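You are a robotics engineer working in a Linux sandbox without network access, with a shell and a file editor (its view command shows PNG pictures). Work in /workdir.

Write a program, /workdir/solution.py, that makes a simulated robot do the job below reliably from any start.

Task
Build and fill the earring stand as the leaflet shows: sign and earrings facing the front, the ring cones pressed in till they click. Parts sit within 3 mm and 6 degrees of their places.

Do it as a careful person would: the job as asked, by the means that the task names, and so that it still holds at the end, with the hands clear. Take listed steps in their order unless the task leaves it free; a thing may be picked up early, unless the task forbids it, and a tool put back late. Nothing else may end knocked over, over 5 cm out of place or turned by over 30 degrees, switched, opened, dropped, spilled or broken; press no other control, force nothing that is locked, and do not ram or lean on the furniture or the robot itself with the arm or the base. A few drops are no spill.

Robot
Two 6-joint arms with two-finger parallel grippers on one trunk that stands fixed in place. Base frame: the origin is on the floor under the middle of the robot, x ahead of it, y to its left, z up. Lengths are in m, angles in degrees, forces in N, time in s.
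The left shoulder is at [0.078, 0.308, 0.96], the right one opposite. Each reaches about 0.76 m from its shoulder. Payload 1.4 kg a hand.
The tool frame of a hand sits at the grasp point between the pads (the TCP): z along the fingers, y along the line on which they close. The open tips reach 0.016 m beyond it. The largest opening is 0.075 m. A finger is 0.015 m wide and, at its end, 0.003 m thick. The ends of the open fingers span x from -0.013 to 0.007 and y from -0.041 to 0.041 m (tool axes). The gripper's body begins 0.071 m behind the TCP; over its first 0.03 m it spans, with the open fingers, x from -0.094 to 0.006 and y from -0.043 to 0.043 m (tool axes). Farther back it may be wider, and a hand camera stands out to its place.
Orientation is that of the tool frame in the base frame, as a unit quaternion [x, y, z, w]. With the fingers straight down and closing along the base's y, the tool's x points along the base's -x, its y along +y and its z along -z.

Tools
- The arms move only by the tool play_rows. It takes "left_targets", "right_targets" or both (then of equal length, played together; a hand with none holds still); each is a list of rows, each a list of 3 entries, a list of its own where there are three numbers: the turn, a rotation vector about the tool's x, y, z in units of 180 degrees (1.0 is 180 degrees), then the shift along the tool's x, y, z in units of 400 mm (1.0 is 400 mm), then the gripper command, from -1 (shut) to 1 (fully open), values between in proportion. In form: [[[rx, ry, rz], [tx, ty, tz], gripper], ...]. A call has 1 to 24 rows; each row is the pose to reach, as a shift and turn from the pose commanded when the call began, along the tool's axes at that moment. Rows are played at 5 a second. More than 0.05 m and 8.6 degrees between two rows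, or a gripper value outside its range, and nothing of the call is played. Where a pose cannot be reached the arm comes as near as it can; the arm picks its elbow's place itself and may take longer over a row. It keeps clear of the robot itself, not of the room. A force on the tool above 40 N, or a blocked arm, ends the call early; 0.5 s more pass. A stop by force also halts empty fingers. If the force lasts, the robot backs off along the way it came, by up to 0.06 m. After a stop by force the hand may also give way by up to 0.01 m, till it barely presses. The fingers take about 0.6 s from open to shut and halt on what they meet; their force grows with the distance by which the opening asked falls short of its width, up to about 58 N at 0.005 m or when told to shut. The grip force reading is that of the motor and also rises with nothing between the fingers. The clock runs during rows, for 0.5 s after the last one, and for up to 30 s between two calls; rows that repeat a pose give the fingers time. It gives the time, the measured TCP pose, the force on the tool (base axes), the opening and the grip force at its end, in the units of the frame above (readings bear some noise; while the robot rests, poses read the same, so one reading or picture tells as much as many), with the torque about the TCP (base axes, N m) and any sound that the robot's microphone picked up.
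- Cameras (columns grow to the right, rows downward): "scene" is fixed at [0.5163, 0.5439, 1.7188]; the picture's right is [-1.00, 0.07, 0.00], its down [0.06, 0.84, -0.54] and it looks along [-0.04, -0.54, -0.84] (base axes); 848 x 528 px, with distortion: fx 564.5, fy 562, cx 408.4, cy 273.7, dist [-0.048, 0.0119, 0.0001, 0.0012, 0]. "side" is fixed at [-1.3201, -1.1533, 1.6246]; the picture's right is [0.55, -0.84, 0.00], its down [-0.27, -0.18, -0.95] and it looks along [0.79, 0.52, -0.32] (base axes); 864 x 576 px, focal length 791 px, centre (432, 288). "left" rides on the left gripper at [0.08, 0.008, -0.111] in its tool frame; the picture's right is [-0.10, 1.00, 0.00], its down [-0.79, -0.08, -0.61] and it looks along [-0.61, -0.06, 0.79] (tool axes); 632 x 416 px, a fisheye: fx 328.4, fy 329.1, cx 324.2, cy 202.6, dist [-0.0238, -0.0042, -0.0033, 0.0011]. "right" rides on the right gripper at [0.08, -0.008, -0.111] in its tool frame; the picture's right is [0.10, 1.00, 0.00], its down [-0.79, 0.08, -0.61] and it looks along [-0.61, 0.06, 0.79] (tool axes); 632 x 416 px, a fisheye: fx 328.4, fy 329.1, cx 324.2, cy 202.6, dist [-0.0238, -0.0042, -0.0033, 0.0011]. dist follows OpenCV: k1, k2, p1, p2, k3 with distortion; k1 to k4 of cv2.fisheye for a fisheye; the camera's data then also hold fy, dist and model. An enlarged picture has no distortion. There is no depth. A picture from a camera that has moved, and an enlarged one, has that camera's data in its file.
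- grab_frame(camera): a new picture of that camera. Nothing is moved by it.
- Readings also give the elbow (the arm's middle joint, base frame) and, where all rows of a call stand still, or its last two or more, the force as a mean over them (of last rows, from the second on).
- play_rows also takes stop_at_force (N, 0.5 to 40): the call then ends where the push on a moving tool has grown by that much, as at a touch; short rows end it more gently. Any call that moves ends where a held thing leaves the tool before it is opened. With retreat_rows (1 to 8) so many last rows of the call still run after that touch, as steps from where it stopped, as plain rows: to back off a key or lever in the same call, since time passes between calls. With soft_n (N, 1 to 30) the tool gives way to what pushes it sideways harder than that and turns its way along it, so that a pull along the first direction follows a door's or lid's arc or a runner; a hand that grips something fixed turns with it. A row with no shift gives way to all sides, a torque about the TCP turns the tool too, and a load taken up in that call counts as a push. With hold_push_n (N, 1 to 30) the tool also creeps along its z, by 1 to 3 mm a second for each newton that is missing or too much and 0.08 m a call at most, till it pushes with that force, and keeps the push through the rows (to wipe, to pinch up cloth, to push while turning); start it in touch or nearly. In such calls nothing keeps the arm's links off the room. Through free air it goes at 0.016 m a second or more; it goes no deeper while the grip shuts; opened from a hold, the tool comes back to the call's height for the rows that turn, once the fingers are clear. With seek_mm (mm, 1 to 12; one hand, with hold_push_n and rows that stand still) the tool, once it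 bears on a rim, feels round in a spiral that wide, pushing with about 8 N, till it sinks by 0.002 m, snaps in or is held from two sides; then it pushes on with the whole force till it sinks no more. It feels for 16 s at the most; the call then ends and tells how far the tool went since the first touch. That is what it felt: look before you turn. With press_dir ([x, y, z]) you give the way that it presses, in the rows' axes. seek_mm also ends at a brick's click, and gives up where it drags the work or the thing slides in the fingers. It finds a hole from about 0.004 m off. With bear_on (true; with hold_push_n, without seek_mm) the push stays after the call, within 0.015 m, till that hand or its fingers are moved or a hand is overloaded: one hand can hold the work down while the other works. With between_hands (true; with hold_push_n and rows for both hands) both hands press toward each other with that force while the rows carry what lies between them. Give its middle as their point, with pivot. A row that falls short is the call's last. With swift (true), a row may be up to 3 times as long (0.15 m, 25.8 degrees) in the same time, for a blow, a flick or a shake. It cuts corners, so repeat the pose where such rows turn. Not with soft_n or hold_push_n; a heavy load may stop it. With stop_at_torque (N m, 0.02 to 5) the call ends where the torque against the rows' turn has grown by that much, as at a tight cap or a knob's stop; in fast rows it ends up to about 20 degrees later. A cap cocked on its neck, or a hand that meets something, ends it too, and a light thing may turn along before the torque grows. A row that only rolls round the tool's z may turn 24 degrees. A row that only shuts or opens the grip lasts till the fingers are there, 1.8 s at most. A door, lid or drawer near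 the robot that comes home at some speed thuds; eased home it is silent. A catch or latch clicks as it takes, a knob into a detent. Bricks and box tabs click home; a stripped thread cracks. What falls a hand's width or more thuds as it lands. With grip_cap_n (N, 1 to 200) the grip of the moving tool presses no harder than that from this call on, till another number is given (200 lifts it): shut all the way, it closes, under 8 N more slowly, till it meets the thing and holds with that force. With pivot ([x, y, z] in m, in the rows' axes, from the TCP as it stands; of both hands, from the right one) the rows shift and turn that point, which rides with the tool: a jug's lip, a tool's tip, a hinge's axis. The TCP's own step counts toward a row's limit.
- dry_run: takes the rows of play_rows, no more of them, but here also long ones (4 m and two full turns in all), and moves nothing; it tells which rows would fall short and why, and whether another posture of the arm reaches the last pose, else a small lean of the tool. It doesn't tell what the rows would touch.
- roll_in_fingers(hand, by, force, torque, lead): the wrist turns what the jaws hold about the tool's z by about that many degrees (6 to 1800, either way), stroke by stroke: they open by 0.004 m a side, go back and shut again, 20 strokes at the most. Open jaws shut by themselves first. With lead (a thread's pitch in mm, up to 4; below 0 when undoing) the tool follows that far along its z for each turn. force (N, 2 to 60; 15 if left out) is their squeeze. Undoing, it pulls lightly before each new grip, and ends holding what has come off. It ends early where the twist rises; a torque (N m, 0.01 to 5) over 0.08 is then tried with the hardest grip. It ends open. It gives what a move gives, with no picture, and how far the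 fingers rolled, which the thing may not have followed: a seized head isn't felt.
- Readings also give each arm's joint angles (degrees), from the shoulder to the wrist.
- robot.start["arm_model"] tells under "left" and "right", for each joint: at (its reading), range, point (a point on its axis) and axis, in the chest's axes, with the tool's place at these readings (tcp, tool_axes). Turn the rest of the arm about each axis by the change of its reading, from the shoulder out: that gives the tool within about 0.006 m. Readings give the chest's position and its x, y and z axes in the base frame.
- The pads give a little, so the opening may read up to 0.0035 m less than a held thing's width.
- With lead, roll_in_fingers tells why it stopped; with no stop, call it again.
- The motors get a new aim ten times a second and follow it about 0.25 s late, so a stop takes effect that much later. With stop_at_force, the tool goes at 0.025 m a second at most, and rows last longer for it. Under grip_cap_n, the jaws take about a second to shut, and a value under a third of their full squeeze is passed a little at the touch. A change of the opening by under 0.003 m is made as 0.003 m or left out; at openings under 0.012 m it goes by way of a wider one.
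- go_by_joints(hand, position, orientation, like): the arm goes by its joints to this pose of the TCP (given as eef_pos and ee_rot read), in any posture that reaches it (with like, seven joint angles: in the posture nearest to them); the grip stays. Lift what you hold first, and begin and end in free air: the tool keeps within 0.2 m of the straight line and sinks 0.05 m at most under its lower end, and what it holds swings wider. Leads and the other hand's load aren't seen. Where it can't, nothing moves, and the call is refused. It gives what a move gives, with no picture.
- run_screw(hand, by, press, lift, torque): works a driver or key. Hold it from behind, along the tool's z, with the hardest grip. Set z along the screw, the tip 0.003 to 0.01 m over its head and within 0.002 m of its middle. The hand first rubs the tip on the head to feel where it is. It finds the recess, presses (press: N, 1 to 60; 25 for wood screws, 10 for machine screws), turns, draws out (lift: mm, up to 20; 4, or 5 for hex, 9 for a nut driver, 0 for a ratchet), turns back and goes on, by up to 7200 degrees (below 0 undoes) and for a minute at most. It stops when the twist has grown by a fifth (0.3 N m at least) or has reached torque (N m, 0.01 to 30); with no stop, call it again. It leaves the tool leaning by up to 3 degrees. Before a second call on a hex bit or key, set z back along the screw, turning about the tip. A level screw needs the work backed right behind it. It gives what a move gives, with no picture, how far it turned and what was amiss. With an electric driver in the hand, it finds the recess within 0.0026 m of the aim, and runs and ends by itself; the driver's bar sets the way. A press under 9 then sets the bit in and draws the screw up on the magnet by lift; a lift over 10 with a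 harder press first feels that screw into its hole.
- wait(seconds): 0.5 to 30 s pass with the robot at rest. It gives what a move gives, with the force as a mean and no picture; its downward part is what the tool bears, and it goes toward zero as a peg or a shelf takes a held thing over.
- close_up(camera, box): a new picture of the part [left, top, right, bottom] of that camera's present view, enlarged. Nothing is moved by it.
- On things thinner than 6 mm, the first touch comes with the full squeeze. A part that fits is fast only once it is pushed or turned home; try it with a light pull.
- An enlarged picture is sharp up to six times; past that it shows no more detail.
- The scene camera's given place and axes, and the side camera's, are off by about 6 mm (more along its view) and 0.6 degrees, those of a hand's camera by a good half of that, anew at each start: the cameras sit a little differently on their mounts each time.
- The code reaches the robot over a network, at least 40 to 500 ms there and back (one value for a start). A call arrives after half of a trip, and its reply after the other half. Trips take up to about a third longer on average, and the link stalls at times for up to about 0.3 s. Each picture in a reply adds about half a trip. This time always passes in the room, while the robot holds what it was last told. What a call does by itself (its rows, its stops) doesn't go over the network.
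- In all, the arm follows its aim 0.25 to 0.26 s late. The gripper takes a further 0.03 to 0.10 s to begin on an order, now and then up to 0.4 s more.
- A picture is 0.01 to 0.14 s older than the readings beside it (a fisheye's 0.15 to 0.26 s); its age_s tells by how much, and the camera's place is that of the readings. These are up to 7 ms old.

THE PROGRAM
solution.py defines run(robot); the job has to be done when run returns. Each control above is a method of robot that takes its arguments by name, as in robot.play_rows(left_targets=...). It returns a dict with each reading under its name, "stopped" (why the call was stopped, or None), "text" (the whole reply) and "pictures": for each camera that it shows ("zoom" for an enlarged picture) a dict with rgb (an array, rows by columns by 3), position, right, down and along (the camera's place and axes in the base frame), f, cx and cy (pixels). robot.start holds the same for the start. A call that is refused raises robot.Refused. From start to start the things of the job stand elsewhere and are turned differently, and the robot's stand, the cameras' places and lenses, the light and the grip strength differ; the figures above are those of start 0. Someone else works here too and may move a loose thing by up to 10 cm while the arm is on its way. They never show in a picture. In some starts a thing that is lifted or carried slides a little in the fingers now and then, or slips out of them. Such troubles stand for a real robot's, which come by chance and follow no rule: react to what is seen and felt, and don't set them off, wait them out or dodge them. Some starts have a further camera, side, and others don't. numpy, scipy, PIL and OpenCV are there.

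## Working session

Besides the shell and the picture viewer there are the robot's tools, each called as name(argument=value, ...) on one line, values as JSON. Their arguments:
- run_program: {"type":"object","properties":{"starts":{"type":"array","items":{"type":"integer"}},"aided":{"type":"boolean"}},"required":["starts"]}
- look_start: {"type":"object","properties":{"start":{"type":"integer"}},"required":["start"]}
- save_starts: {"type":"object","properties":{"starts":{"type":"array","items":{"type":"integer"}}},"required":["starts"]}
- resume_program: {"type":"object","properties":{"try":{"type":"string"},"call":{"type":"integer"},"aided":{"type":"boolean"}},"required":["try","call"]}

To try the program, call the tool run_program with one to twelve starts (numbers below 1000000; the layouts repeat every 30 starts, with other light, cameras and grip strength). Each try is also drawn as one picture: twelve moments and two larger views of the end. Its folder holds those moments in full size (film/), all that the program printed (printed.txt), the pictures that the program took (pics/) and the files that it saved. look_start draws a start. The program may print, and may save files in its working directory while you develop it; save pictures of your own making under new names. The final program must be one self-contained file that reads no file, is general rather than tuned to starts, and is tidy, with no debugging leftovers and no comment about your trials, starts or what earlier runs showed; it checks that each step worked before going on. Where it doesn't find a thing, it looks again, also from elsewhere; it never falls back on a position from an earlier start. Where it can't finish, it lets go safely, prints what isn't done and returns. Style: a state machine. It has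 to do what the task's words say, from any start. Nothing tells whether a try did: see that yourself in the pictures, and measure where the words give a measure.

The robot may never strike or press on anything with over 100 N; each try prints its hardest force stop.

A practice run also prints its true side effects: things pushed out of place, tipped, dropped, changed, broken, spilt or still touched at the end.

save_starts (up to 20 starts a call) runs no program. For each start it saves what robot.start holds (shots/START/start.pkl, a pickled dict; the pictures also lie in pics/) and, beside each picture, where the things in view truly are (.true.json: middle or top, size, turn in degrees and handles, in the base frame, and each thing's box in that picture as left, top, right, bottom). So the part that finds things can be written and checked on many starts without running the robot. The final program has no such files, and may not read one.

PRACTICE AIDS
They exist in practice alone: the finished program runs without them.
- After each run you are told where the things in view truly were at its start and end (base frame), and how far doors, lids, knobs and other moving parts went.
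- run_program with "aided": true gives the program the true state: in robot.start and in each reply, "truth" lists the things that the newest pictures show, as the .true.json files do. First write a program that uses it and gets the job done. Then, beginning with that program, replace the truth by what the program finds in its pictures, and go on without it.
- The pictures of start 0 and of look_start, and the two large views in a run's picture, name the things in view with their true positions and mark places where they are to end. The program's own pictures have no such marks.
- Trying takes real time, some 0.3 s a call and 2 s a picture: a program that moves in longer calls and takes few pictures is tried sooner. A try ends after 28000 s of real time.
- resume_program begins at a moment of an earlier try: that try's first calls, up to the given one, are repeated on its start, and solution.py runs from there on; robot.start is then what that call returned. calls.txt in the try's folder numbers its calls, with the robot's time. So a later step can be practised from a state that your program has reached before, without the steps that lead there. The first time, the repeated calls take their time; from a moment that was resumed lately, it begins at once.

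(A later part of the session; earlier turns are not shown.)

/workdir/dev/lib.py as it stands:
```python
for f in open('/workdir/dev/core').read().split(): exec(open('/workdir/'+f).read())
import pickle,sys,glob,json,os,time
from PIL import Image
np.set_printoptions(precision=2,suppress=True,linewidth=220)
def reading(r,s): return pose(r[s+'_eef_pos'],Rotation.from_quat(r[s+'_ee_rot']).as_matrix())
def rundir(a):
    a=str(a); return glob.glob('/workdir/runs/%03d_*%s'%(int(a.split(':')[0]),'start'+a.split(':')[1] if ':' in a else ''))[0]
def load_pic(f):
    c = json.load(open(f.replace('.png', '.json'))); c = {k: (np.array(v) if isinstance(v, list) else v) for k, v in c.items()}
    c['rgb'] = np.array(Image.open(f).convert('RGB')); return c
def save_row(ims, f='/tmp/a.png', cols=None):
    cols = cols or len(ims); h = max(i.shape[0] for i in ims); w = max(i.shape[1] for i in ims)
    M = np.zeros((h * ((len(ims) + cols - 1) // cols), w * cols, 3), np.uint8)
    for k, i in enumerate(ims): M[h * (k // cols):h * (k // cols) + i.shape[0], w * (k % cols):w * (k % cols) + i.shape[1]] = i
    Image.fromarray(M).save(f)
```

```bash
cd /workdir; sed -n 261,516p src/f_job.py
```

```text
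    part: Part = None

    def takes(self, part):
        return part.kind is self.kind and part.colour == self.colour


def leaflet():
    """The seats in the order in which the leaflet fills them."""
    sides = (("right", -1), ("left", 1))
    cheeks = [Seat(f"{name} cheek", CHEEK_KIND, at(CHEEK_X, side * CHEEK_Y)) for name, side in sides]
    rails = [Seat(f"{name} rail", RAIL_KIND, at(CHEEK_X + x, 0, z - STEP_NOTCH - RAIL_NOTCH))
             for name, (x, z) in zip(CARD_ROWS, STEPS[::-1])]
    sign = Seat("sign", SIGN_KIND, at(CHEEK_X + FORK[0], 0, FORK[1] - FORK_DEPTH - SIGN_NOTCH))
    cards = [Seat(f"{colour} card of the {name} row", CARD_KIND, at(0, slot * CARD_PITCH, RAIL_HEIGHT - CARD_DEPTH), rail, colour)
             for rail, name in zip(rails, CARD_ROWS) for slot, colour in zip((-1, 0, 1), CARD_ROWS[name])]
    cones = [Seat(f"{name} ring cone", CONE_KIND, at(HOLE_X, side * HOLE_Y)) for name, side in sides]
    return cheeks + rails + [sign] + cards + cones


class Job:
    """The state machine: each state is a method that returns the next one."""

    PATIENCE = 8

    def __init__(self, robot):
        self.robot = robot
        self.arms = [Arm(robot, side) for side in ("left", "right")]
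        self.seats = leaflet()
        self.bench = self.hands = None
        self.arm = self.part = self.grip = self.place = self.places = self.seat = self.then = None
        self.troubles = self.most_filled = 0
        self.inspected = False

    def run(self):
        state = self.locate_kit
        while state:
            try:
                state = state()
            except (Trouble, self.robot.Refused) as trouble:
                print(f"{state.__name__}: {trouble}")
                self.hands.note("TROUBLE " + str(trouble), np.zeros(6))
                self.troubles += 1
                if self.troubles > self.PATIENCE:
                    state = self.give_up
                else:
                    state = self.plan if isinstance(trouble, Moved) else self.recover

    def locate_kit(self):
        for camera in ("scene", "side", "left", "right") * 2:
            if camera in self.robot.start["pictures"]:
                self.bench = Bench.seen_in(View(self.robot.grab_frame(camera=camera)["pictures"][camera]), self.arms)
                if self.bench:
                    self.hands = Hands(self.arms, self.bench)
                    return self.calibrate
        print("The kit is not found; nothing is done.")
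        return None

    def calibrate(self):
        for arm in self.arms:
            self.hands.go_home(arm)
        for arm in self.arms:
            self.hands.overlook(arm, -170, 230, 200, 25)
        return self.survey

    def survey(self):
        """Checks the whole bench from above, and from more places if a part is missing or troubles pile up."""
        sights = []
        for viewpoints in VIEWPOINTS:
            sights += [self.hands.overlook(arm, *viewpoint) for arm in self.arms[::-1] for viewpoint in viewpoints]
            if self.troubles < 3 or viewpoints is VIEWPOINTS[-1]:
                self.bench.review(sights)
                if not self.bench.lost:
                    break
        for seat in self.seats:
            if seat.part and not self.sits_well(seat, seat.part, leeway=1.7):
                seat.part = None
        if self.bench.lost:
            raise Trouble(f"a {self.bench.lost[0].name} is not found")
        return self.plan

    def support_of(self, seat):
        return seat.support.part if seat.support else self.bench.base

    def is_ready(self, seat):
        """Whether what a seat is made of is in place."""
        if seat.kind in (RAIL_KIND, SIGN_KIND):
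            return all(other.part for other in self.seats if other.kind is CHEEK_KIND)
        return self.support_of(seat) is not None

    def sits_well(self, seat, part, leeway=1.0):
        if part in self.bench.lost or part.parent is not self.support_of(seat):
            return False
        error = difference(part.local, seat.local)
        if leeway == 1 or np.abs(error[:3]).max() > 2.5 * MM: self.hands.note("sits " + seat.name, error)
        return np.abs(error[:3]).max() < leeway * 3.5 * MM and np.abs(error[3:5]).max() < leeway * 6 * DEG

    def working_place(self):
        """Where the base has to lie for the arms to reach all of its seats."""
        kit = self.bench.tray.frame
        wanted = apply(inv(kit), (WORKING_DISTANCE, 0.02, kit[2, 3])) / MM
        return kit @ at(np.clip(wanted[0], -110, 0), np.clip(wanted[1], -12, 33), BASE_HEIGHT)

    def begin(self, part, places, then):
        """Sets out to take a part to one of some places, or goes on with it if it is in a hand."""
        self.part, self.places, self.then = part, places, then
        for arm in self.arms:
            if arm.load is part:
                self.arm, grip, width = arm, arm.grip_pose(), arm.width + 1 + 2 * part.kind.room
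                for _, self.place in places if abs(grip[2, 1]) < 0.3 and grip[2, 2] < -0.3 else ():
                    if self.bench.room_for(arm, part, self.place @ grip, width, part.kind.snap) > 0:
                        return then
                return self.hand_over
        choice = self.bench.choose_grip(self.arms, part, places)
        if choice is None and part.kind.side_grips:
            choice = self.bench.choose_grip(self.arms, part, self.bench.meeting_places(part), part.kind.side_grips)
            self.then = self.plan
        if choice is None:
            return None
        self.arm, self.grip, self.place = choice
        self.hands.note("===== %s %s %s %s" % (self.then.__name__, part.name, self.arm.side, self.grip.frame[:3, 2]), np.r_[self.place[:3, 3], self.grip.frame[:3, 3] / MM * DEG])
        return self.fetch

    def plan(self):
        bench, base = self.bench, self.bench.base
        place = self.working_place()
        held = [arm.load for arm in self.arms if arm.load]
        if base.frame[0, 3] > place[0, 3] + 20 * MM and not any(seat.part for seat in self.seats):
            lane = Body(Shape().solid((-110, -140, -30), (200, 140, 30)), place)
            for rail in held or bench.rails:
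                if rail.kind is RAIL_KIND and (held or lane.shape.distance(apply(inv(place) @ rail.frame, RAIL.points), MM) < 0):
                    return self.begin(rail, bench.free_places(rail, lane), self.park)
            if not held:
                return self.begin(base, [(0, place)], self.draw_base)
        empty = [seat for seat in self.seats if seat.part is None]
        if not empty:
            return self.finish if self.inspected else self.inspect
        self.inspected = False
        spare = [part for part in bench.parts if all(seat.part is not part for seat in self.seats)]
        if held:
            empty = [seat for seat in empty if seat.takes(held[0]) and self.is_ready(seat)]
            if not empty:
                return self.put_down
        seat = self.seat = empty[0]
        place = self.support_of(seat).frame @ seat.local
        for part in held or sorted(spare, key=lambda part: gap(part.frame, place)[0] > 30 * MM):
            state = seat.takes(part) and self.begin(part, [(0, place)], self.fit_in)
            if state:
                return state
        raise Trouble(f"no grip serves for the {seat.name}")

    def put_down(self):
        for arm in self.arms:
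            if arm.load:
                self.hands.lay_aside(arm)
        return self.survey

    def fetch(self):
        self.hands.seize(self.arm, self.part, self.grip)
        if self.part is not self.bench.base:
            self.hands.lift(self.arm)
        return self.then

    def hand_over(self):
        giver, taker = self.arm, self.arms[1 - self.arms.index(self.arm)]
        self.hands.make_way_for(giver)
        meeting = self.bench.choose_meeting(giver, taker, self.places)
        if meeting is None:
            raise Trouble(f"the {self.part.name} sits badly in the hand")
        self.bench.travel(giver, meeting)
        choice = self.bench.choose_grip([taker], self.part, self.places)
        if choice is None:
            raise Trouble(f"the {taker.side} hand cannot take the {self.part.name} over")
        self.hands.note("===== take %s" % choice[1].frame[:3, 2], np.r_[meeting[:3, 3], choice[1].frame[:3, 3] / MM * DEG])
        self.hands.pass_over(giver, taker, choice[1])
        return self.plan

    def park(self):
        self.hands.set_down(self.arm, self.place)
        self.bench.confirm(self.bench.look(self.arm, self.part.frame[:3, 3], {self.part: RESTING}), self.part)
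        return self.plan

    def draw_base(self):
        self.hands.draw(self.arm, self.place)
        self.hands.note("base", difference(self.bench.base.frame, self.place))
        return self.plan

    def fit_in(self):
        arm, part, support = self.arm, self.part, self.support_of(self.seat)

        def seat():
            return support.frame @ self.seat.local

        doubts = {self.bench.base: RESTING / 2}
        doubts.update({other.part: SEATED for other in self.seats if other.part and other.kind is CHEEK_KIND})
        doubts.setdefault(support, SEATED)
        rooms = [self.bench.room_to_enter(part, seat(), arm.grip_pose(), arm.width, way) for way in part.kind.tactics]
        tactics = [way for way, room in zip(part.kind.tactics, rooms) if room >= min(5, max(rooms))]
        part.berths.append((support, self.seat.local))
        arm.heard = ""
        for sweeps in (tactics * 5)[:5]:
            if self.hands.insert(arm, seat, doubts, sweeps):
                break
            self.hands.note("FAILED", np.zeros(6))
            arm.push(raised(seat(), part.kind.depth + 8), arm.grip_pose()[:3, 3], 3 * EZ, 7)
        else:
            raise Trouble(f"the {self.seat.name} does not go in")
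        if part.kind.snap and not self.hands.click_in(arm, seat()):
            raise Trouble(f"the {self.seat.name} does not click")
        self.hands.release(arm, support)
        part.local = self.seat.local
        self.bench.confirm(self.bench.look(arm, part.frame[:3, 3], {**doubts, part: RESTING}), part)
        if not self.sits_well(self.seat, part):
            raise Moved(f"the {self.seat.name} does not sit well")
        self.seat.part = part
        filled = sum(seat.part is not None for seat in self.seats)
        if filled > self.most_filled:
            self.most_filled, self.troubles = filled, 0
        return self.plan

    def inspect(self):
        self.inspected = True
        return self.survey

    def ease_off(self, arm):
        """Takes a hand off whatever it touches; a part that is no longer in its fingers has to be found again."""
        arm.slack = np.zeros(6)
        arm.relax()
        if arm.load is self.bench.base:
            self.hands.release(arm, self.bench.tray)
        elif arm.load and arm.width < arm.held_width / 2:
            self.bench.lose(arm.load)
            arm.load = None
        if arm.load is None and arm.opening == 0:
            arm.set_grip(arm.width + 10)

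    def recover(self):
        for arm in self.arms:
            self.ease_off(arm)
        return self.survey if all(len(arm.sights) for arm in self.arms) else self.calibrate

    def give_up(self):
        for arm in self.arms:
            try:
                self.ease_off(arm)
                if arm.load:
                    self.hands.lay_aside(arm)
                self.hands.go_home(arm)
            except (Trouble, self.robot.Refused) as trouble:
                print(f"give_up: {trouble}")
        empty = [seat.name for seat in self.seats if seat.part is None]
        print("Not done: " + (", ".join(empty) or "the last check") + ".")

    def finish(self):
        for arm in self.arms:
            self.hands.go_home(arm)
        print("The earring stand is built and filled.")
```

```bash
cd /workdir; ls; ls runs 2>/dev/null | tail -5; cat dev/seg.sh dev/ins.sh dev/mk.sh; ls dev
```

```text
__pycache__
bp.py
dev
mont.py
old
pics
runs
shots
solution.py
src
start0
summ.py
028_start81
028_start92
028_start94
028_start95
028_start96
#!/bin/bash
# seg.sh run start from to [width]
grep -v -E "~cand|~review${6:-| look}" /workdir/runs/$(printf %03d $1)_start$2/log.txt | awk -F'[][]' -v a=$3 -v b=$4 '/^\[/{p=($2>=a && $2<=b)} p' | cut -c1-${5:-250}
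#!/bin/bash
# ins.sh run start kindpattern : insertion traces of one kind
awk -v k="$3" '/=====/{p=($0~k)} p' /workdir/runs/$(printf %03d $1)_start$2/log.txt | grep -v "~" | grep -E "=====|\] +\[|pressed|FAILED|snap|TROUBLE|lifted" | sed -E 's/ +/ /g; s/\[ /[/g; s/\[0. 0. 0.\]//g' | cut -c1-${4:-190}
#!/bin/bash
# usage: mk.sh part... ; concatenates into solution.py
cd /workdir; cat "$@" > solution.py; python3 -m py_compile solution.py && python3 -m pyflakes solution.py 2>/dev/null; echo built $(wc -l < solution.py)
D.json
an6.py
ba.py
cal.py
calls.py
core
e1.py
e10.py
e11.py
e12.py
e13.py
e14.py
e2.py
e3.py
e4.py
e5.py
e6.py
e7.py
e8.py
e9.py
ed.py
events.py
feas.py
fing.py
ins.sh
kin.py
lay.py
lib.py
lifts.py
mk.sh
seg.sh
show.py
stats.py
stiff.py
sv.py
t_all.py
t_col.py
t_flat.py
t_hand.py
t_ho.py
t_kit.py
t_kit2.py
t_leaf.py
t_like.py
t_near.py
t_rail.py
t_reach.py
t_sign.py
t_slid.py
t_sv.py
truth.py
```

```bash
cd /workdir; grep -n -E "TROUBLE|FAILED|=====" runs/028_start81/log.txt | cut -c1-150 | tail -30; echo; ls runs/028_start81 | head -20
```

```text
156:[18]    ===== park rail right [ 0.    0.34 -0.94] [ 356.8 -268.8  752.6] [ 0.  0. 21.]
176:[44]    ===== park rail left [ 0.   -0.34 -0.94] [435.5 430.8 740.6] [ 0.  0. 21.]
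196:[70]    ===== draw_base base right [ 0.42  0.   -0.91] [423.3  20.  771.6] [ -10.  -113.2    8. ]
206:[96]    ===== fit_in cheek left [ 0.67  0.   -0.74] [377.  -78.9 771.6] [64.  0. 36.]
223:[139]    ===== fit_in cheek left [ 0.67  0.   -0.74] [377.9 116.9 771.7] [64.  0. 36.]
242:[185]    ===== fit_in rail right [ 0.    0.64 -0.77] [471.2  18.4 838.6] [  0. -20.  21.]
272:[236]    ===== fit_in rail left [ 0.   -0.34 -0.94] [432.4  17.3 810.3] [ 0.  0. 21.]
300:[284]    ===== plan rail right [ 0.98  0.17 -0.  ] [380.   0. 939.] [-12. -70.  11.]
318:[304]    ===== take [ 0.   -0.5  -0.87] [330.4 -71.3 953.8] [ 0.  0. 21.]
339:[353]    ===== fit_in sign left [ 0.   -0.83 -0.56] [502.6  18.2 906.4] [ 0. 45. 36.]
362:[413]    ===== fit_in card right [ 0.77  0.   -0.64] [470.1 -44.  849.2] [-4.  0. 47.]
377:[451]    ===== fit_in card right [ 0.67  0.   -0.74] [471.7  19.2 849.7] [-4.  0. 47.]
392:[486]    ===== fit_in card right [ 0.77  0.   -0.64] [472.1  81.7 849.3] [-4.  0. 47.]
409:[525]    ===== fit_in card right [ 0.67  0.   -0.74] [433.1 -43.1 821.9] [-4.  0. 47.]
426:[564]    ===== fit_in card right [ 0.67  0.   -0.74] [433.1  19.3 822.2] [-4.  0. 47.]
443:[604]    ===== fit_in card right [ 0.67  0.   -0.74] [433.7  81.7 821.9] [-4.  0. 47.]
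457:[638]    FAILED [0. 0. 0.] [0. 0. 0.]
464:[656]    FAILED [0. 0. 0.] [0. 0. 0.]
471:[674]    FAILED [0. 0. 0.] [0. 0. 0.]
473:[680]    TROUBLE the base is not where it was [0. 0. 0.] [0. 0. 0.]
1112:[706]    TROUBLE a base is not found [0. 0. 0.] [0. 0. 0.]
1751:[733]    TROUBLE a base is not found [0. 0. 0.] [0. 0. 0.]
2179:[760]    TROUBLE a base is not found [0. 0. 0.] [0. 0. 0.]
2607:[787]    TROUBLE a base is not found [0. 0. 0.] [0. 0. 0.]
3035:[814]    TROUBLE a base is not found [0. 0. 0.] [0. 0. 0.]

calls.txt
film
film.png
log.pkl
log.txt
look001.jpg
look001.pkl
look002.jpg
look002.pkl
look003.jpg
look003.pkl
look004.jpg
look004.pkl
look005.jpg
look005.pkl
look006.jpg
look006.pkl
look007.jpg
look007.pkl
look008.jpg
```

```bash
cd /workdir; cat dev/show.py dev/truth.py dev/sv.py dev/calls.py
```

```text
import sys,glob
from PIL import Image
d=glob.glob('/workdir/runs/%03d_*%s'%(int(sys.argv[1].split(':')[0]),'start'+sys.argv[1].split(':')[1] if ':' in sys.argv[1] else ''))[0]
sc=float(sys.argv[2]); ims=[Image.open(f'{d}/look{int(n):03d}.jpg') for n in sys.argv[3:]]
ims=[i.resize((int(i.width*sc),int(i.height*sc)),Image.LANCZOS) for i in ims]
w=max(i.width for i in ims);h=max(i.height for i in ims); cols=max(1,1600//w)
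M=Image.new('RGB',(w*min(cols,len(ims)),h*((len(ims)+cols-1)//cols)))
for k,i in enumerate(ims): M.paste(i,(w*(k%cols),h*(k//cols)))
M.save('/tmp/a.png')
exec(open('/workdir/dev/lib.py').read())
log=pickle.load(open(rundir(sys.argv[1])+'/log.pkl','rb')); a,b=int(sys.argv[2]),int(sys.argv[3]); pat=sys.argv[4]; last=None
for i,(n,kw,r) in enumerate(log):
    if a<=i<=b and 'truth' in r:
        s=' | '.join('%s %s y%.0f t%s'%(t['name'].split()[0],(np.array(t['centre'])*1000).round().astype(int),t['yaw'],t.get('tilt')) for t in r['truth'] if any(p in t['name'] for p in pat.split(',')))
        if s!=last: print(i,n,s)
        last=s
exec(open('/workdir/dev/lib.py').read())
def load_survey(s,run=24):
    d=pickle.load(open(rundir('%d:%d'%(run,s))+'/survey.pkl','rb')); out=[]
    for (vs,cam),mount in zip(d['sights'],d['mounts']):
        views=[]
        for v in vs:
            x=View.__new__(View); vars(x).update(v); x.rgb=x.rgb.astype(np.float32); x.tone=cv2.GaussianBlur(x.rgb,(0,0),0.7)+20; views.append(x)
        out.append(Sight(views,Body(None,cam),hand_screen(inv(mount),75)))
    b=Bench(d['tray'],[]); return b,[x._replace(grey=b.grey_in(x)) for x in out]
def true_rails(s):
    T={}
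    for f in glob.glob(f'/workdir/shots/{s%30}/pics/*.true.json'):
        d=json.load(open(f))
        for t in (d if isinstance(d,list) else d.get('things',d)): T[(t['name'],tuple(np.round(t['centre'],3)))]=t
    sign=[k for k in T if 'sign' in k[0]]; o=np.array(sign[0][1])+[0.002,-0.355,0]; o[2]=0.752
    return [((np.array(k[1])-o)*1000,t['yaw'],t.get('tilt') or 0) for k,t in T.items() if 'rail' in k[0]]

def load_look(run,n):
    """A recorded look: bench and sight."""
    d=rundir(run); L=pickle.load(open(d+'/look%03d.pkl'%n,'rb')); log=pickle.load(open(d+'/log.pkl','rb'))
    k=sum(len(r['pictures']) for _,_,r in log[1:L['call']+1]); files=sorted(f for f in glob.glob(d+'/pics/*.png') if not os.path.basename(f).startswith('000'))
    views=[View(load_pic(f)) for f in files[k-len(L['views']):k]]
    b=Bench(L['tray'],[]); pool=[b.base,b.sign]+b.cheeks+b.cones+b.cards+b.rails
    for name,frame,colour,held in L['parts']:
        p=next(p for p in pool if p.name==name); pool.remove(p); p.rest_on(b.tray,frame); p.colour=colour
    b.lost=pool
    s=Sight(views,Body(None,L['camera']),hand_screen(inv(L['mount']),L['width']))
    return b,s
exec(open('/workdir/dev/lib.py').read())
log=pickle.load(open(rundir(sys.argv[1])+'/log.pkl','rb')); a,b=int(sys.argv[2]),int(sys.argv[3]); st=log[0][2]
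cmd={s:reading(st,s) for s in ('left','right')}
for i,(n,kw,r) in enumerate(log):
    for s in cmd:
        if n=='play_rows' and s+'_targets' in kw:
            row=kw[s+'_targets'][-1]; cmd[s]=cmd[s]@pose(np.array(row[1])*.4,rot(np.array(row[0])*math.pi))
            if a<=i<=b: print(i,s[0],len(kw[s+'_targets']),'read',reading(r,s)[:3,3]/MM,'cmd-read',difference(cmd[s],reading(r,s))/([MM]*3+[DEG]*3),'F',r[s+'_contact_force'],'w %.1f'%(r[s+'_grip_width']*1000),r['stopped'] or '',[l for l in r['text'].split('\n') if 'sound' in l.lower() or 'reach' in l or 'heard' in l] or '')
            if r['stopped']: cmd[s]=reading(r,s)
```

```bash
cd /workdir; sed -n 443,480p runs/028_start81/log.txt | cut -c1-230; grep -n "base" runs/028_start81/log.txt | sed -n 1,400p | grep -E "berth|found|review" | head -20 | cut -c1-200; python3 dev/truth.py 28:81 604 706 rail | cut -c1-200
```

```text
[604]    ===== fit_in card right [ 0.67  0.   -0.74] [433.7  81.7 821.9] [-4.  0. 47.]
[607]      look121 r 0.73/688 cam 2.3 0.2 card 0.80/65 moved 1.0 0.1 0.2s
[610]      look122 r 0.72/900 cam 2.0 0.2 card 0.86/84 moved 0.3 0.1 0.2s
[610]    hover [ 0.4 -0.5  3.1] [0.2 0.1 0.3]
[612]    grip 43.6 [ 0.4  0.5 -2. ] [ 0.  -0.3  0.1]
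[614]    lifted [ 1.  -0.3  7.3] [-0.  -0.2  0. ]
[617]    lifted [12.9  2.9 19.2] [ 0.4 -3.  -0. ]
[620]      look123 r 0.73/984 cam 1.5 0.2 card 0.75/120 moved 2.7 0.7 0.2s
[624]      look124 r 0.73/1400 cam 2.6 0.4 card 0.84/120 moved 0.2 0.2 base 0.73/903 moved 1.0 0.3 cheek 0.73/33 moved 0.2 0.3 cheek 0.79/109 moved 0.2 0.2 rail 0.72/380 moved 0.7 0.3 0.3s
[627]      look125 r 0.73/1341 cam 1.0 0.2 card 0.84/120 moved 0.2 0.0 base 0.74/893 moved 0.6 0.1 cheek 0.74/40 moved 0.0 0.2 cheek 0.72/100 moved 0.2 0.1 rail 0.72/328 moved 0.4 0.3 0.8s
[627]    hover [ 0.4  0.1 -4.1] [-0.2 -0.3 -0. ]
[638]      look126 r 0.69/1358 cam 2.2 0.2 card 0.72/76 moved 0.8 0.2 base 0.71/998 moved 0.2 0.1 cheek 0.65/34 moved 0.2 0.2 cheek 0.74/102 moved 0.2 0.0 rail 0.62/427 moved 0.4 0.2 0.7s
[638]    [-2.8  0.5  7.9] [-1.5 -0.   6.2] [-0.8 -0.3  5.3] [-0.1 -0.2  5. ] [4.  1.4 3.6] [3.7 1.2 2.5]
      pressed [3.5 0.2 3.2] [ 0.4 -0.5  0.1]
[638]    FAILED [0. 0. 0.] [0. 0. 0.]
[642]      look127 r 0.73/1376 cam 2.5 0.3 card 0.79/129 moved 4.3 2.6 base 0.73/844 moved 0.9 0.2 cheek 0.69/35 moved 0.6 0.7 cheek 0.79/89 moved 0.4 0.1 rail 0.72/348 moved 0.8 2.2 0.7s
[645]      look128 r 0.73/1331 cam 1.1 0.1 card 0.79/130 moved 0.1 0.2 base 0.73/887 moved 0.5 0.1 cheek 0.72/38 moved 0.2 0.5 cheek 0.73/100 moved 0.2 0.1 rail 0.71/399 moved 0.3 0.4 0.7s
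[645]    hover [-0.8 -0.2 -0.8] [-0.1  0.7  0. ]
[656]      look129 r 0.69/1220 cam 1.8 0.2 card 0.72/86 moved 0.5 0.1 base 0.70/956 moved 0.1 0.1 cheek 0.72/34 moved 0.1 0.1 cheek 0.69/101 moved 0.1 0.1 rail 0.62/429 moved 0.7 0.6 0.6s
[656]    [-3.8  1.  10.9] [-2.2  0.2 10.7] [ 0.5 -0.5  7.7] [ 1.7 -1.1  5.2] [5.1 1.  3.5] [4.1 1.5 3.2]
      pressed [ 4.4 -0.5  3.8] [ 0.5 -1.8  0. ]
[656]    FAILED [0. 0. 0.] [0. 0. 0.]
[660]      look130 r 0.71/1287 cam 1.7 0.4 card 0.76/139 moved 4.3 1.9 base 0.70/786 moved 0.8 0.3 cheek 0.72/32 moved 0.9 0.6 cheek 0.81/87 moved 0.3 0.3 rail 0.66/303 moved 0.4 0.6 0.7s
[663]      look131 r 0.70/1297 cam 0.6 0.0 card 0.75/139 moved 0.1 0.1 base 0.71/832 moved 0.9 0.2 cheek 0.74/35 moved 0.5 0.3 cheek 0.75/102 moved 0.2 0.3 rail 0.66/402 moved 0.3 0.5 0.7s
[663]    hover [-0.2  0.4  0.3] [-0.3  0.2 -0.2]
[674]      look132 r 0.67/1108 cam 1.3 0.3 card 0.62/93 moved 0.4 0.1 base 0.68/877 moved 0.1 0.2 cheek 0.75/31 moved 0.2 0.2 cheek 0.69/106 moved 0.1 0.1 rail 0.61/442 moved 0.6 1.0 0.6s
[674]    [-2.3  0.2 10.5] [-1.7 -0.1 10.3] [ 1.2 -0.6 10. ] [ 2.  -1.5  6.5] [7.4 0.2 4. ] [6.9 1.  3.6]
      pressed [ 7.3 -0.7  4.2] [ 0.2 -2.3 -0.5]
[674]    FAILED [0. 0. 0.] [0. 0. 0.]
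[680]      look133 r 0.38/1309 cam 3.5 0.3 card 0.65/141 moved 1.0 0.3 base 0.24/851 moved 1.0 0.3 cheek 0.34/28 moved 0.2 0.5 cheek 0.25/119 moved 0.3 1.4 rail 0.16/314 moved 0.2 0.4 2.6s
[680]    TROUBLE the base is not where it was [0. 0. 0.] [0. 0. 0.]
[684]      look134 r 0.67/436 cam 1.3 0.3  0.1s
[687]      look135 r 0.59/288 cam 0.9 0.1  0.1s
[690]      look136 l 0.71/335 cam 1.1 0.1  0.1s
[692]      look137 l 0.64/311 cam 0.6 0.0  0.1s
[692]       ~review ring cone 0.61 [512. 306. 792.] [-0. -0. -0.] 0.61/15 ev 5
[692]       ~review ring cone 0.46 [581. 304. 792.] [-0. -0. -0.] 0.46/10 ev 1
[692]       ~review card 0.77 [ 589. -334.  784.] [ 0. -0. -1.] 0.77/13 ev 7
7:[18]       ~review base 0.79 [533.   5. 762.] [-0. -0. -0.] 0.79/251 ev 92
505:[692]       ~found? base 0.00 [427.  20. 763.] [-0.  0. -0.] 
744:[706]       ~found? base 0.00 [427.  20. 763.] [-0.  0. -0.] 
1112:[706]    TROUBLE a base is not found [0. 0. 0.] [0. 0. 0.]
1144:[719]       ~found? base 0.00 [427.  20. 763.] [-0.  0. -0.] 
1383:[733]       ~found? base 0.00 [427.  20. 763.] [-0.  0. -0.] 
1751:[733]    TROUBLE a base is not found [0. 0. 0.] [0. 0. 0.]
1813:[760]       ~found? base 0.00 [427.  20. 763.] [-0.  0. -0.] 
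2179:[760]    TROUBLE a base is not found [0. 0. 0.] [0. 0. 0.]
2241:[787]       ~found? base 0.00 [427.  20. 763.] [-0.  0. -0.] 
2607:[787]    TROUBLE a base is not found [0. 0. 0.] [0. 0. 0.]
2669:[814]       ~found? base 0.00 [427.  20. 763.] [-0.  0. -0.] 
3035:[814]    TROUBLE a base is not found [0. 0. 0.] [0. 0. 0.]
604 close_up slotted [427  13 822] y-90 t0 | slotted [465  13 850] y-90 t0 | slotted [389  13 794] y-90 t0
629 play_rows slotted [426  13 822] y-90 t2 | slotted [465  13 850] y-90 t0 | slotted [389  13 794] y-90 t0
630 play_rows slotted [427  13 822] y-90 t0 | slotted [465  13 850] y-90 t0 | slotted [389  13 794] y-90 t0
632 play_rows slotted [427  13 822] y-90 t1 | slotted [465  13 850] y-90 t0 | slotted [389  13 794] y-90 t0
633 play_rows slotted [427  13 822] y-90 t0 | slotted [465  13 850] y-90 t0 | slotted [389  13 794] y-90 t0
635 play_rows slotted [427  13 822] y-90 t1 | slotted [465  13 850] y-90 t0 | slotted [389  13 794] y-90 t0
636 play_rows slotted [427  13 822] y-90 t2 | slotted [465  13 850] y-90 t0 | slotted [389  13 794] y-90 t0
639 play_rows slotted [427  13 822] y-90 t0 | slotted [465  13 850] y-90 t0 | slotted [389  13 794] y-90 t0
646 play_rows slotted [427  14 822] y-90 t0 | slotted [465  14 850] y-90 t0 | slotted [389  13 794] y-90 t0
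647 play_rows slotted [427  14 822] y-90 t0 | slotted [465  13 850] y-90 t0 | slotted [389  13 794] y-90 t0
654 play_rows slotted [427  14 822] y-90 t1 | slotted [465  13 850] y-90 t0 | slotted [389  13 794] y-90 t0
656 close_up slotted [427  14 822] y-90 t2 | slotted [465  13 850] y-90 t0 | slotted [389  13 794] y-90 t0
657 play_rows slotted [427  14 822] y-90 t0 | slotted [465  13 850] y-90 t0 | slotted [389  13 794] y-90 t0
664 play_rows slotted [427  14 822] y-90 t0 | slotted [465  14 850] y-90 t0 | slotted [389  13 794] y-90 t0
665 play_rows slotted [427  14 822] y-90 t0 | slotted [465  13 850] y-90 t0 | slotted [389  13 794] y-90 t0
668 play_rows slotted [427  14 822] y-90 t1 | slotted [465  13 850] y-90 t0 | slotted [389  13 794] y-90 t0
669 play_rows slotted [427  14 822] y-90 t0 | slotted [465  13 850] y-90 t0 | slotted [389  13 794] y-90 t0
672 play_rows slotted [427  14 822] y-90 t2 | slotted [465  13 850] y-90 t0 | slotted [389  13 794] y-90 t0
675 play_rows slotted [427  16 832] y-90 t6 | slotted [465  19 850] y-90 t0 | slotted [389  15 794] y-90 t0
676 play_rows slotted [425  11 849] y-89 t15 | slotted [465  18 850] y-90 t0 | slotted [389  15 794] y-90 t0
681 play_rows slotted [425  11 849] y-89 t15 | slotted [465  18 850] y-90 t0 | slotted [388  15 794] y-90 t0
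682 play_rows slotted [427  13 825] y-89 t10 | slotted [465  13 850] y-90 t0 | slotted [388  13 794] y-90 t0
683 play_rows slotted [427  13 825] y-90 t10 | slotted [465  13 850] y-90 t0 | slotted [388  13 794] y-90 t0
```

```bash
cd /workdir; python3 dev/show.py 28:81 0.7 126 129 132 133; python3 dev/truth.py 28:81 625 683 card,earring | cut -c1-420 | head -30
```

```text
625 play_rows slotted [427  13 822] y-90 t0 | slotted [465  13 850] y-90 t0 | slotted [389  13 794] y-90 t0 | earring [498  13 928] y-90 t0 | red [461 -49 878] y-90 t4 | blue [461  76 878] y-90 t4 | green [461  13 878] y-90 t4 | green [428  76 861] y-90 t10 | red [424  13 850] y-90 t4 | blue [427 -49 850] y-90 t4 | blue [ 582 -267  783] y-90 t2 | green [ 582 -195  783] y-90 t2 | red [ 582 -339  783] y-90 t2
628 play_rows slotted [427  13 822] y-90 t0 | slotted [465  13 850] y-90 t0 | slotted [389  13 794] y-90 t0 | earring [498  13 928] y-90 t0 | red [461 -49 878] y-90 t4 | blue [461  76 878] y-90 t4 | green [461  13 878] y-90 t4 | green [429  77 860] y-90 t10 | red [424  13 850] y-90 t4 | blue [427 -49 850] y-90 t4 | blue [ 582 -267  783] y-90 t2 | green [ 582 -195  783] y-90 t2 | red [ 582 -339  783] y-90 t2
629 play_rows slotted [426  13 822] y-90 t2 | slotted [465  13 850] y-90 t0 | slotted [389  13 794] y-90 t0 | earring [498  13 928] y-90 t0 | red [461 -49 878] y-90 t4 | blue [461  76 878] y-90 t4 | green [461  13 878] y-90 t4 | green [429  76 858] y-90 t10 | red [422  12 850] y-90 t6 | blue [422 -49 850] y-90 t6 | blue [ 582 -267  783] y-90 t2 | green [ 582 -195  783] y-90 t2 | red [ 582 -339  783] y-90 t2
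630 play_rows slotted [427  13 822] y-90 t0 | slotted [465  13 850] y-90 t0 | slotted [389  13 794] y-90 t0 | earring [498  13 928] y-90 t0 | red [461 -49 878] y-90 t4 | blue [461  76 878] y-90 t4 | green [461  13 878] y-90 t4 | green [429  76 856] y-90 t10 | red [423  12 850] y-90 t4 | blue [423 -49 850] y-90 t4 | blue [ 582 -267  783] y-90 t2 | green [ 582 -195  783] y-90 t2 | red [ 582 -339  783] y-90 t2
631 play_rows slotted [427  13 822] y-90 t0 | slotted [465  13 850] y-90 t0 | slotted [389  13 794] y-90 t0 | earring [498  13 928] y-90 t0 | red [461 -49 878] y-90 t4 | blue [461  76 878] y-90 t4 | green [461  13 878] y-90 t4 | green [430  76 855] y-90 t10 | red [423  13 850] y-90 t4 | blue [423 -49 850] y-90 t4 | blue [ 582 -267  783] y-90 t2 | green [ 582 -195  783] y-90 t2 | red [ 582 -339  783] y-90 t2
632 play_rows slotted [427  13 822] y-90 t1 | slotted [465  13 850] y-90 t0 | slotted [389  13 794] y-90 t0 | earring [498  14 928] y-90 t0 | red [461 -49 878] y-90 t4 | blue [461  76 878] y-90 t4 | green [461  13 878] y-90 t4 | green [430  76 855] y-90 t11 | red [424  13 850] y-90 t3 | blue [424 -49 850] y-90 t3 | blue [ 582 -267  783] y-90 t2 | green [ 582 -195  783] y-90 t2 | red [ 582 -339  783] y-90 t2
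633 play_rows slotted [427  13 822] y-90 t0 | slotted [465  13 850] y-90 t0 | slotted [389  13 794] y-90 t0 | earring [498  14 928] y-90 t0 | red [461 -49 878] y-90 t4 | blue [461  76 878] y-90 t4 | green [461  13 878] y-90 t4 | green [429  76 854] y-90 t9 | red [424  13 850] y-90 t4 | blue [424 -49 850] y-90 t4 | blue [ 582 -267  783] y-90 t2 | green [ 582 -195  783] y-90 t2 | red [ 582 -339  783] y-90 t2
634 play_rows slotted [427  13 822] y-90 t0 | slotted [465  13 850] y-90 t0 | slotted [389  13 794] y-90 t0 | earring [498  13 928] y-90 t0 | red [461 -49 878] y-90 t4 | blue [461  76 878] y-90 t4 | green [461  13 878] y-90 t4 | green [429  76 854] y-90 t8 | red [424  13 850] y-90 t3 | blue [424 -49 850] y-90 t3 | blue [ 582 -267  783] y-90 t2 | green [ 582 -195  783] y-90 t2 | red [ 582 -339  783] y-90 t2
635 play_rows slotted [427  13 822] y-90 t1 | slotted [465  13 850] y-90 t0 | slotted [389  13 794] y-90 t0 | earring [498  13 928] y-90 t0 | red [461 -49 878] y-90 t4 | blue [461  76 878] y-90 t4 | green [461  13 878] y-90 t4 | green [429  76 853] y-90 t8 | red [424  13 850] y-90 t3 | blue [424 -49 850] y-90 t3 | blue [ 582 -267  783] y-90 t2 | green [ 582 -195  783] y-90 t2 | red [ 582 -339  783] y-90 t2
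636 play_rows slotted [427  13 822] y-90 t2 | slotted [465  13 850] y-90 t0 | slotted [389  13 794] y-90 t0 | earring [498  14 928] y-90 t0 | red [461 -49 878] y-90 t4 | blue [461  76 878] y-90 t4 | green [461  13 878] y-90 t4 | green [429  76 853] y-90 t8 | red [424  13 850] y-90 t2 | blue [424 -49 850] y-90 t2 | blue [ 582 -267  783] y-90 t2 | green [ 582 -195  783] y-90 t2 | red [ 582 -339  783] y-90 t2
639 play_rows slotted [427  13 822] y-90 t0 | slotted [465  13 850] y-90 t0 | slotted [389  13 794] y-90 t0 | earring [498  13 928] y-90 t0 | red [461 -49 878] y-90 t4 | blue [461  76 878] y-90 t4 | green [461  13 878] y-90 t4 | green [434  81 879] y-91 t7 | red [423  13 850] y-90 t4 | blue [423 -49 850] y-90 t4 | blue [ 582 -267  783] y-90 t2 | green [ 582 -195  783] y-90 t2 | red [ 582 -339  783] y-90 t2
640 play_rows slotted [427  13 822] y-90 t0 | slotted [465  13 850] y-90 t0 | slotted [389  13 794] y-90 t0 | earring [498  13 928] y-90 t0 | red [461 -49 878] y-90 t4 | blue [461  76 878] y-90 t4 | green [461  13 878] y-90 t4 | green [425  78 909] y-90 t17 | red [423  13 850] y-90 t4 | blue [423 -49 850] y-90 t4 | blue [ 582 -267  783] y-90 t2 | green [ 582 -195  783] y-90 t2 | red [ 582 -339  783] y-90 t2
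643 play_rows slotted [427  13 822] y-90 t0 | slotted [465  13 850] y-90 t0 | slotted [389  13 794] y-90 t0 | earring [498  13 928] y-90 t0 | red [461 -49 878] y-90 t4 | blue [461  76 878] y-90 t4 | green [461  13 878] y-90 t4 | green [427  76 864] y-90 t12 | red [423  13 850] y-90 t4 | blue [423 -49 850] y-90 t4 | blue [ 582 -267  783] y-90 t2 | green [ 582 -195  783] y-90 t2 | red [ 582 -339  783] y-90 t2
646 play_rows slotted [427  14 822] y-90 t0 | slotted [465  14 850] y-90 t0 | slotted [389  13 794] y-90 t0 | earring [498  15 928] y-90 t0 | red [461 -49 878] y-90 t4 | blue [461  76 878] y-90 t4 | green [461  13 878] y-90 t4 | green [427  76 861] y-90 t12 | red [423  13 850] y-90 t4 | blue [423 -48 850] y-90 t4 | blue [ 582 -267  783] y-90 t2 | green [ 582 -195  783] y-90 t2 | red [ 582 -339  783] y-90 t2
647 play_rows slotted [427  14 822] y-90 t0 | slotted [465  13 850] y-90 t0 | slotted [389  13 794] y-90 t0 | earring [498  14 928] y-90 t0 | red [461 -49 878] y-90 t4 | blue [461  76 878] y-90 t4 | green [461  13 878] y-90 t4 | green [428  76 861] y-90 t12 | red [423  13 850] y-90 t4 | blue [423 -49 850] y-90 t4 | blue [ 582 -267  783] y-90 t2 | green [ 582 -195  783] y-90 t2 | red [ 582 -339  783] y-90 t2
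648 play_rows slotted [427  14 822] y-90 t0 | slotted [465  13 850] y-90 t0 | slotted [389  13 794] y-90 t0 | earring [498  13 928] y-90 t0 | red [461 -49 878] y-90 t4 | blue [461  76 878] y-90 t4 | green [461  13 878] y-90 t4 | green [428  76 861] y-90 t12 | red [423  13 850] y-90 t4 | blue [423 -49 850] y-90 t4 | blue [ 582 -267  783] y-90 t2 | green [ 582 -195  783] y-90 t2 | red [ 582 -339  783] y-90 t2
649 play_rows slotted [427  14 822] y-90 t0 | slotted [465  13 850] y-90 t0 | slotted [389  13 794] y-90 t0 | earring [498  13 928] y-90 t0 | red [461 -49 878] y-90 t4 | blue [461  76 878] y-90 t4 | green [461  13 878] y-90 t4 | green [431  75 858] y-91 t12 | red [424  13 850] y-90 t4 | blue [423 -49 850] y-90 t4 | blue [ 582 -267  783] y-90 t2 | green [ 582 -195  783] y-90 t2 | red [ 582 -339  783] y-90 t2
650 play_rows slotted [427  14 822] y-90 t0 | slotted [465  13 850] y-90 t0 | slotted [389  13 794] y-90 t0 | earring [498  13 928] y-90 t0 | red [461 -49 878] y-90 t4 | blue [461  76 878] y-90 t4 | green [461  13 878] y-90 t4 | green [431  76 856] y-90 t13 | red [424  13 850] y-90 t3 | blue [424 -49 850] y-90 t3 | blue [ 582 -267  783] y-90 t2 | green [ 582 -195  783] y-90 t2 | red [ 582 -339  783] y-90 t2
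651 play_rows slotted [427  14 822] y-90 t0 | slotted [465  13 850] y-90 t0 | slotted [389  13 794] y-90 t0 | earring [498  14 928] y-90 t0 | red [461 -49 878] y-90 t4 | blue [461  76 878] y-90 t4 | green [461  13 878] y-90 t4 | green [429  76 855] y-90 t10 | red [423  13 850] y-90 t4 | blue [423 -49 850] y-90 t4 | blue [ 582 -267  783] y-90 t2 | green [ 582 -195  783] y-90 t2 | red [ 582 -339  783] y-90 t2
652 play_rows slotted [427  14 822] y-90 t0 | slotted [465  13 850] y-90 t0 | slotted [389  13 794] y-90 t0 | earring [498  13 928] y-90 t0 | red [461 -49 878] y-90 t4 | blue [461  76 878] y-90 t4 | green [461  13 878] y-90 t4 | green [429  76 854] y-90 t10 | red [423  13 850] y-90 t4 | blue [423 -49 850] y-90 t4 | blue [ 582 -267  783] y-90 t2 | green [ 582 -195  783] y-90 t2 | red [ 582 -339  783] y-90 t2
653 play_rows slotted [427  14 822] y-90 t0 | slotted [465  13 850] y-90 t0 | slotted [389  13 794] y-90 t0 | earring [498  13 928] y-90 t0 | red [461 -49 878] y-90 t4 | blue [461  76 878] y-90 t4 | green [461  13 878] y-90 t4 | green [429  76 854] y-90 t10 | red [423  13 850] y-90 t3 | blue [423 -49 850] y-90 t3 | blue [ 582 -267  783] y-90 t2 | green [ 582 -195  783] y-90 t2 | red [ 582 -339  783] y-90 t2
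654 play_rows slotted [427  14 822] y-90 t1 | slotted [465  13 850] y-90 t0 | slotted [389  13 794] y-90 t0 | earring [498  14 928] y-90 t0 | red [461 -49 878] y-90 t4 | blue [461  76 878] y-90 t4 | green [461  13 878] y-90 t4 | green [429  76 854] y-90 t9 | red [424  13 850] y-90 t2 | blue [424 -48 850] y-90 t2 | blue [ 582 -267  783] y-90 t2 | green [ 582 -195  783] y-90 t2 | red [ 582 -339  783] y-90 t2
656 close_up slotted [427  14 822] y-90 t2 | slotted [465  13 850] y-90 t0 | slotted [389  13 794] y-90 t0 | earring [498  14 928] y-90 t0 | red [461 -49 878] y-90 t4 | blue [461  76 878] y-90 t4 | green [461  13 878] y-90 t4 | green [429  76 854] y-90 t9 | red [424  13 850] y-90 t2 | blue [424 -48 850] y-90 t2 | blue [ 582 -267  783] y-90 t2 | green [ 582 -195  783] y-90 t2 | red [ 582 -339  783] y-90 t2
657 play_rows slotted [427  14 822] y-90 t0 | slotted [465  13 850] y-90 t0 | slotted [389  13 794] y-90 t0 | earring [498  13 928] y-90 t0 | red [461 -49 878] y-90 t4 | blue [461  76 878] y-90 t4 | green [461  13 878] y-90 t4 | green [432  81 878] y-90 t9 | red [423  13 850] y-90 t4 | blue [423 -48 850] y-90 t4 | blue [ 582 -267  783] y-90 t2 | green [ 582 -195  783] y-90 t2 | red [ 582 -339  783] y-90 t2
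658 play_rows slotted [427  14 822] y-90 t0 | slotted [465  13 850] y-90 t0 | slotted [389  13 794] y-90 t0 | earring [498  13 928] y-90 t0 | red [461 -49 878] y-90 t4 | blue [461  76 878] y-90 t4 | green [461  13 878] y-90 t4 | green [426  77 911] y-90 t19 | red [423  13 850] y-90 t4 | blue [423 -48 850] y-90 t4 | blue [ 582 -267  783] y-90 t2 | green [ 582 -195  783] y-90 t2 | red [ 582 -339  783] y-90 t2
661 play_rows slotted [427  14 822] y-90 t0 | slotted [465  13 850] y-90 t0 | slotted [389  13 794] y-90 t0 | earring [498  13 928] y-90 t0 | red [461 -49 878] y-90 t4 | blue [461  76 878] y-90 t4 | green [461  13 878] y-90 t4 | green [428  77 866] y-90 t16 | red [423  13 850] y-90 t4 | blue [423 -48 850] y-90 t4 | blue [ 582 -267  783] y-90 t2 | green [ 582 -195  783] y-90 t2 | red [ 582 -339  783] y-90 t2
664 play_rows slotted [427  14 822] y-90 t0 | slotted [465  14 850] y-90 t0 | slotted [389  13 794] y-90 t0 | earring [498  14 928] y-90 t0 | red [461 -49 878] y-90 t4 | blue [461  76 878] y-90 t4 | green [461  13 878] y-90 t4 | green [429  77 861] y-90 t16 | red [423  14 850] y-90 t4 | blue [423 -48 850] y-90 t4 | blue [ 582 -267  783] y-90 t2 | green [ 582 -195  783] y-90 t2 | red [ 582 -339  783] y-90 t2
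665 play_rows slotted [427  14 822] y-90 t0 | slotted [465  13 850] y-90 t0 | slotted [389  13 794] y-90 t0 | earring [498  13 928] y-90 t0 | red [461 -49 878] y-90 t4 | blue [461  76 878] y-90 t4 | green [461  13 878] y-90 t4 | green [429  77 861] y-90 t16 | red [423  13 850] y-90 t4 | blue [423 -48 850] y-90 t4 | blue [ 582 -267  783] y-90 t2 | green [ 582 -195  783] y-90 t2 | red [ 582 -339  783] y-90 t2
667 play_rows slotted [427  14 822] y-90 t0 | slotted [465  13 850] y-90 t0 | slotted [389  13 794] y-90 t0 | earring [498  13 928] y-90 t0 | red [461 -49 878] y-90 t4 | blue [461  76 878] y-90 t4 | green [461  13 878] y-90 t4 | green [432  77 860] y-90 t16 | red [423  13 850] y-90 t4 | blue [423 -48 850] y-90 t4 | blue [ 582 -267  783] y-90 t2 | green [ 582 -195  783] y-90 t2 | red [ 582 -339  783] y-90 t2
668 play_rows slotted [427  14 822] y-90 t1 | slotted [465  13 850] y-90 t0 | slotted [389  13 794] y-90 t0 | earring [498  13 928] y-90 t0 | red [461 -49 878] y-90 t4 | blue [461  76 878] y-90 t4 | green [461  13 878] y-90 t4 | green [433  76 857] y-90 t17 | red [424  13 850] y-90 t3 | blue [424 -48 850] y-90 t3 | blue [ 582 -267  783] y-90 t2 | green [ 582 -195  783] y-90 t2 | red [ 582 -339  783] y-90 t2
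```

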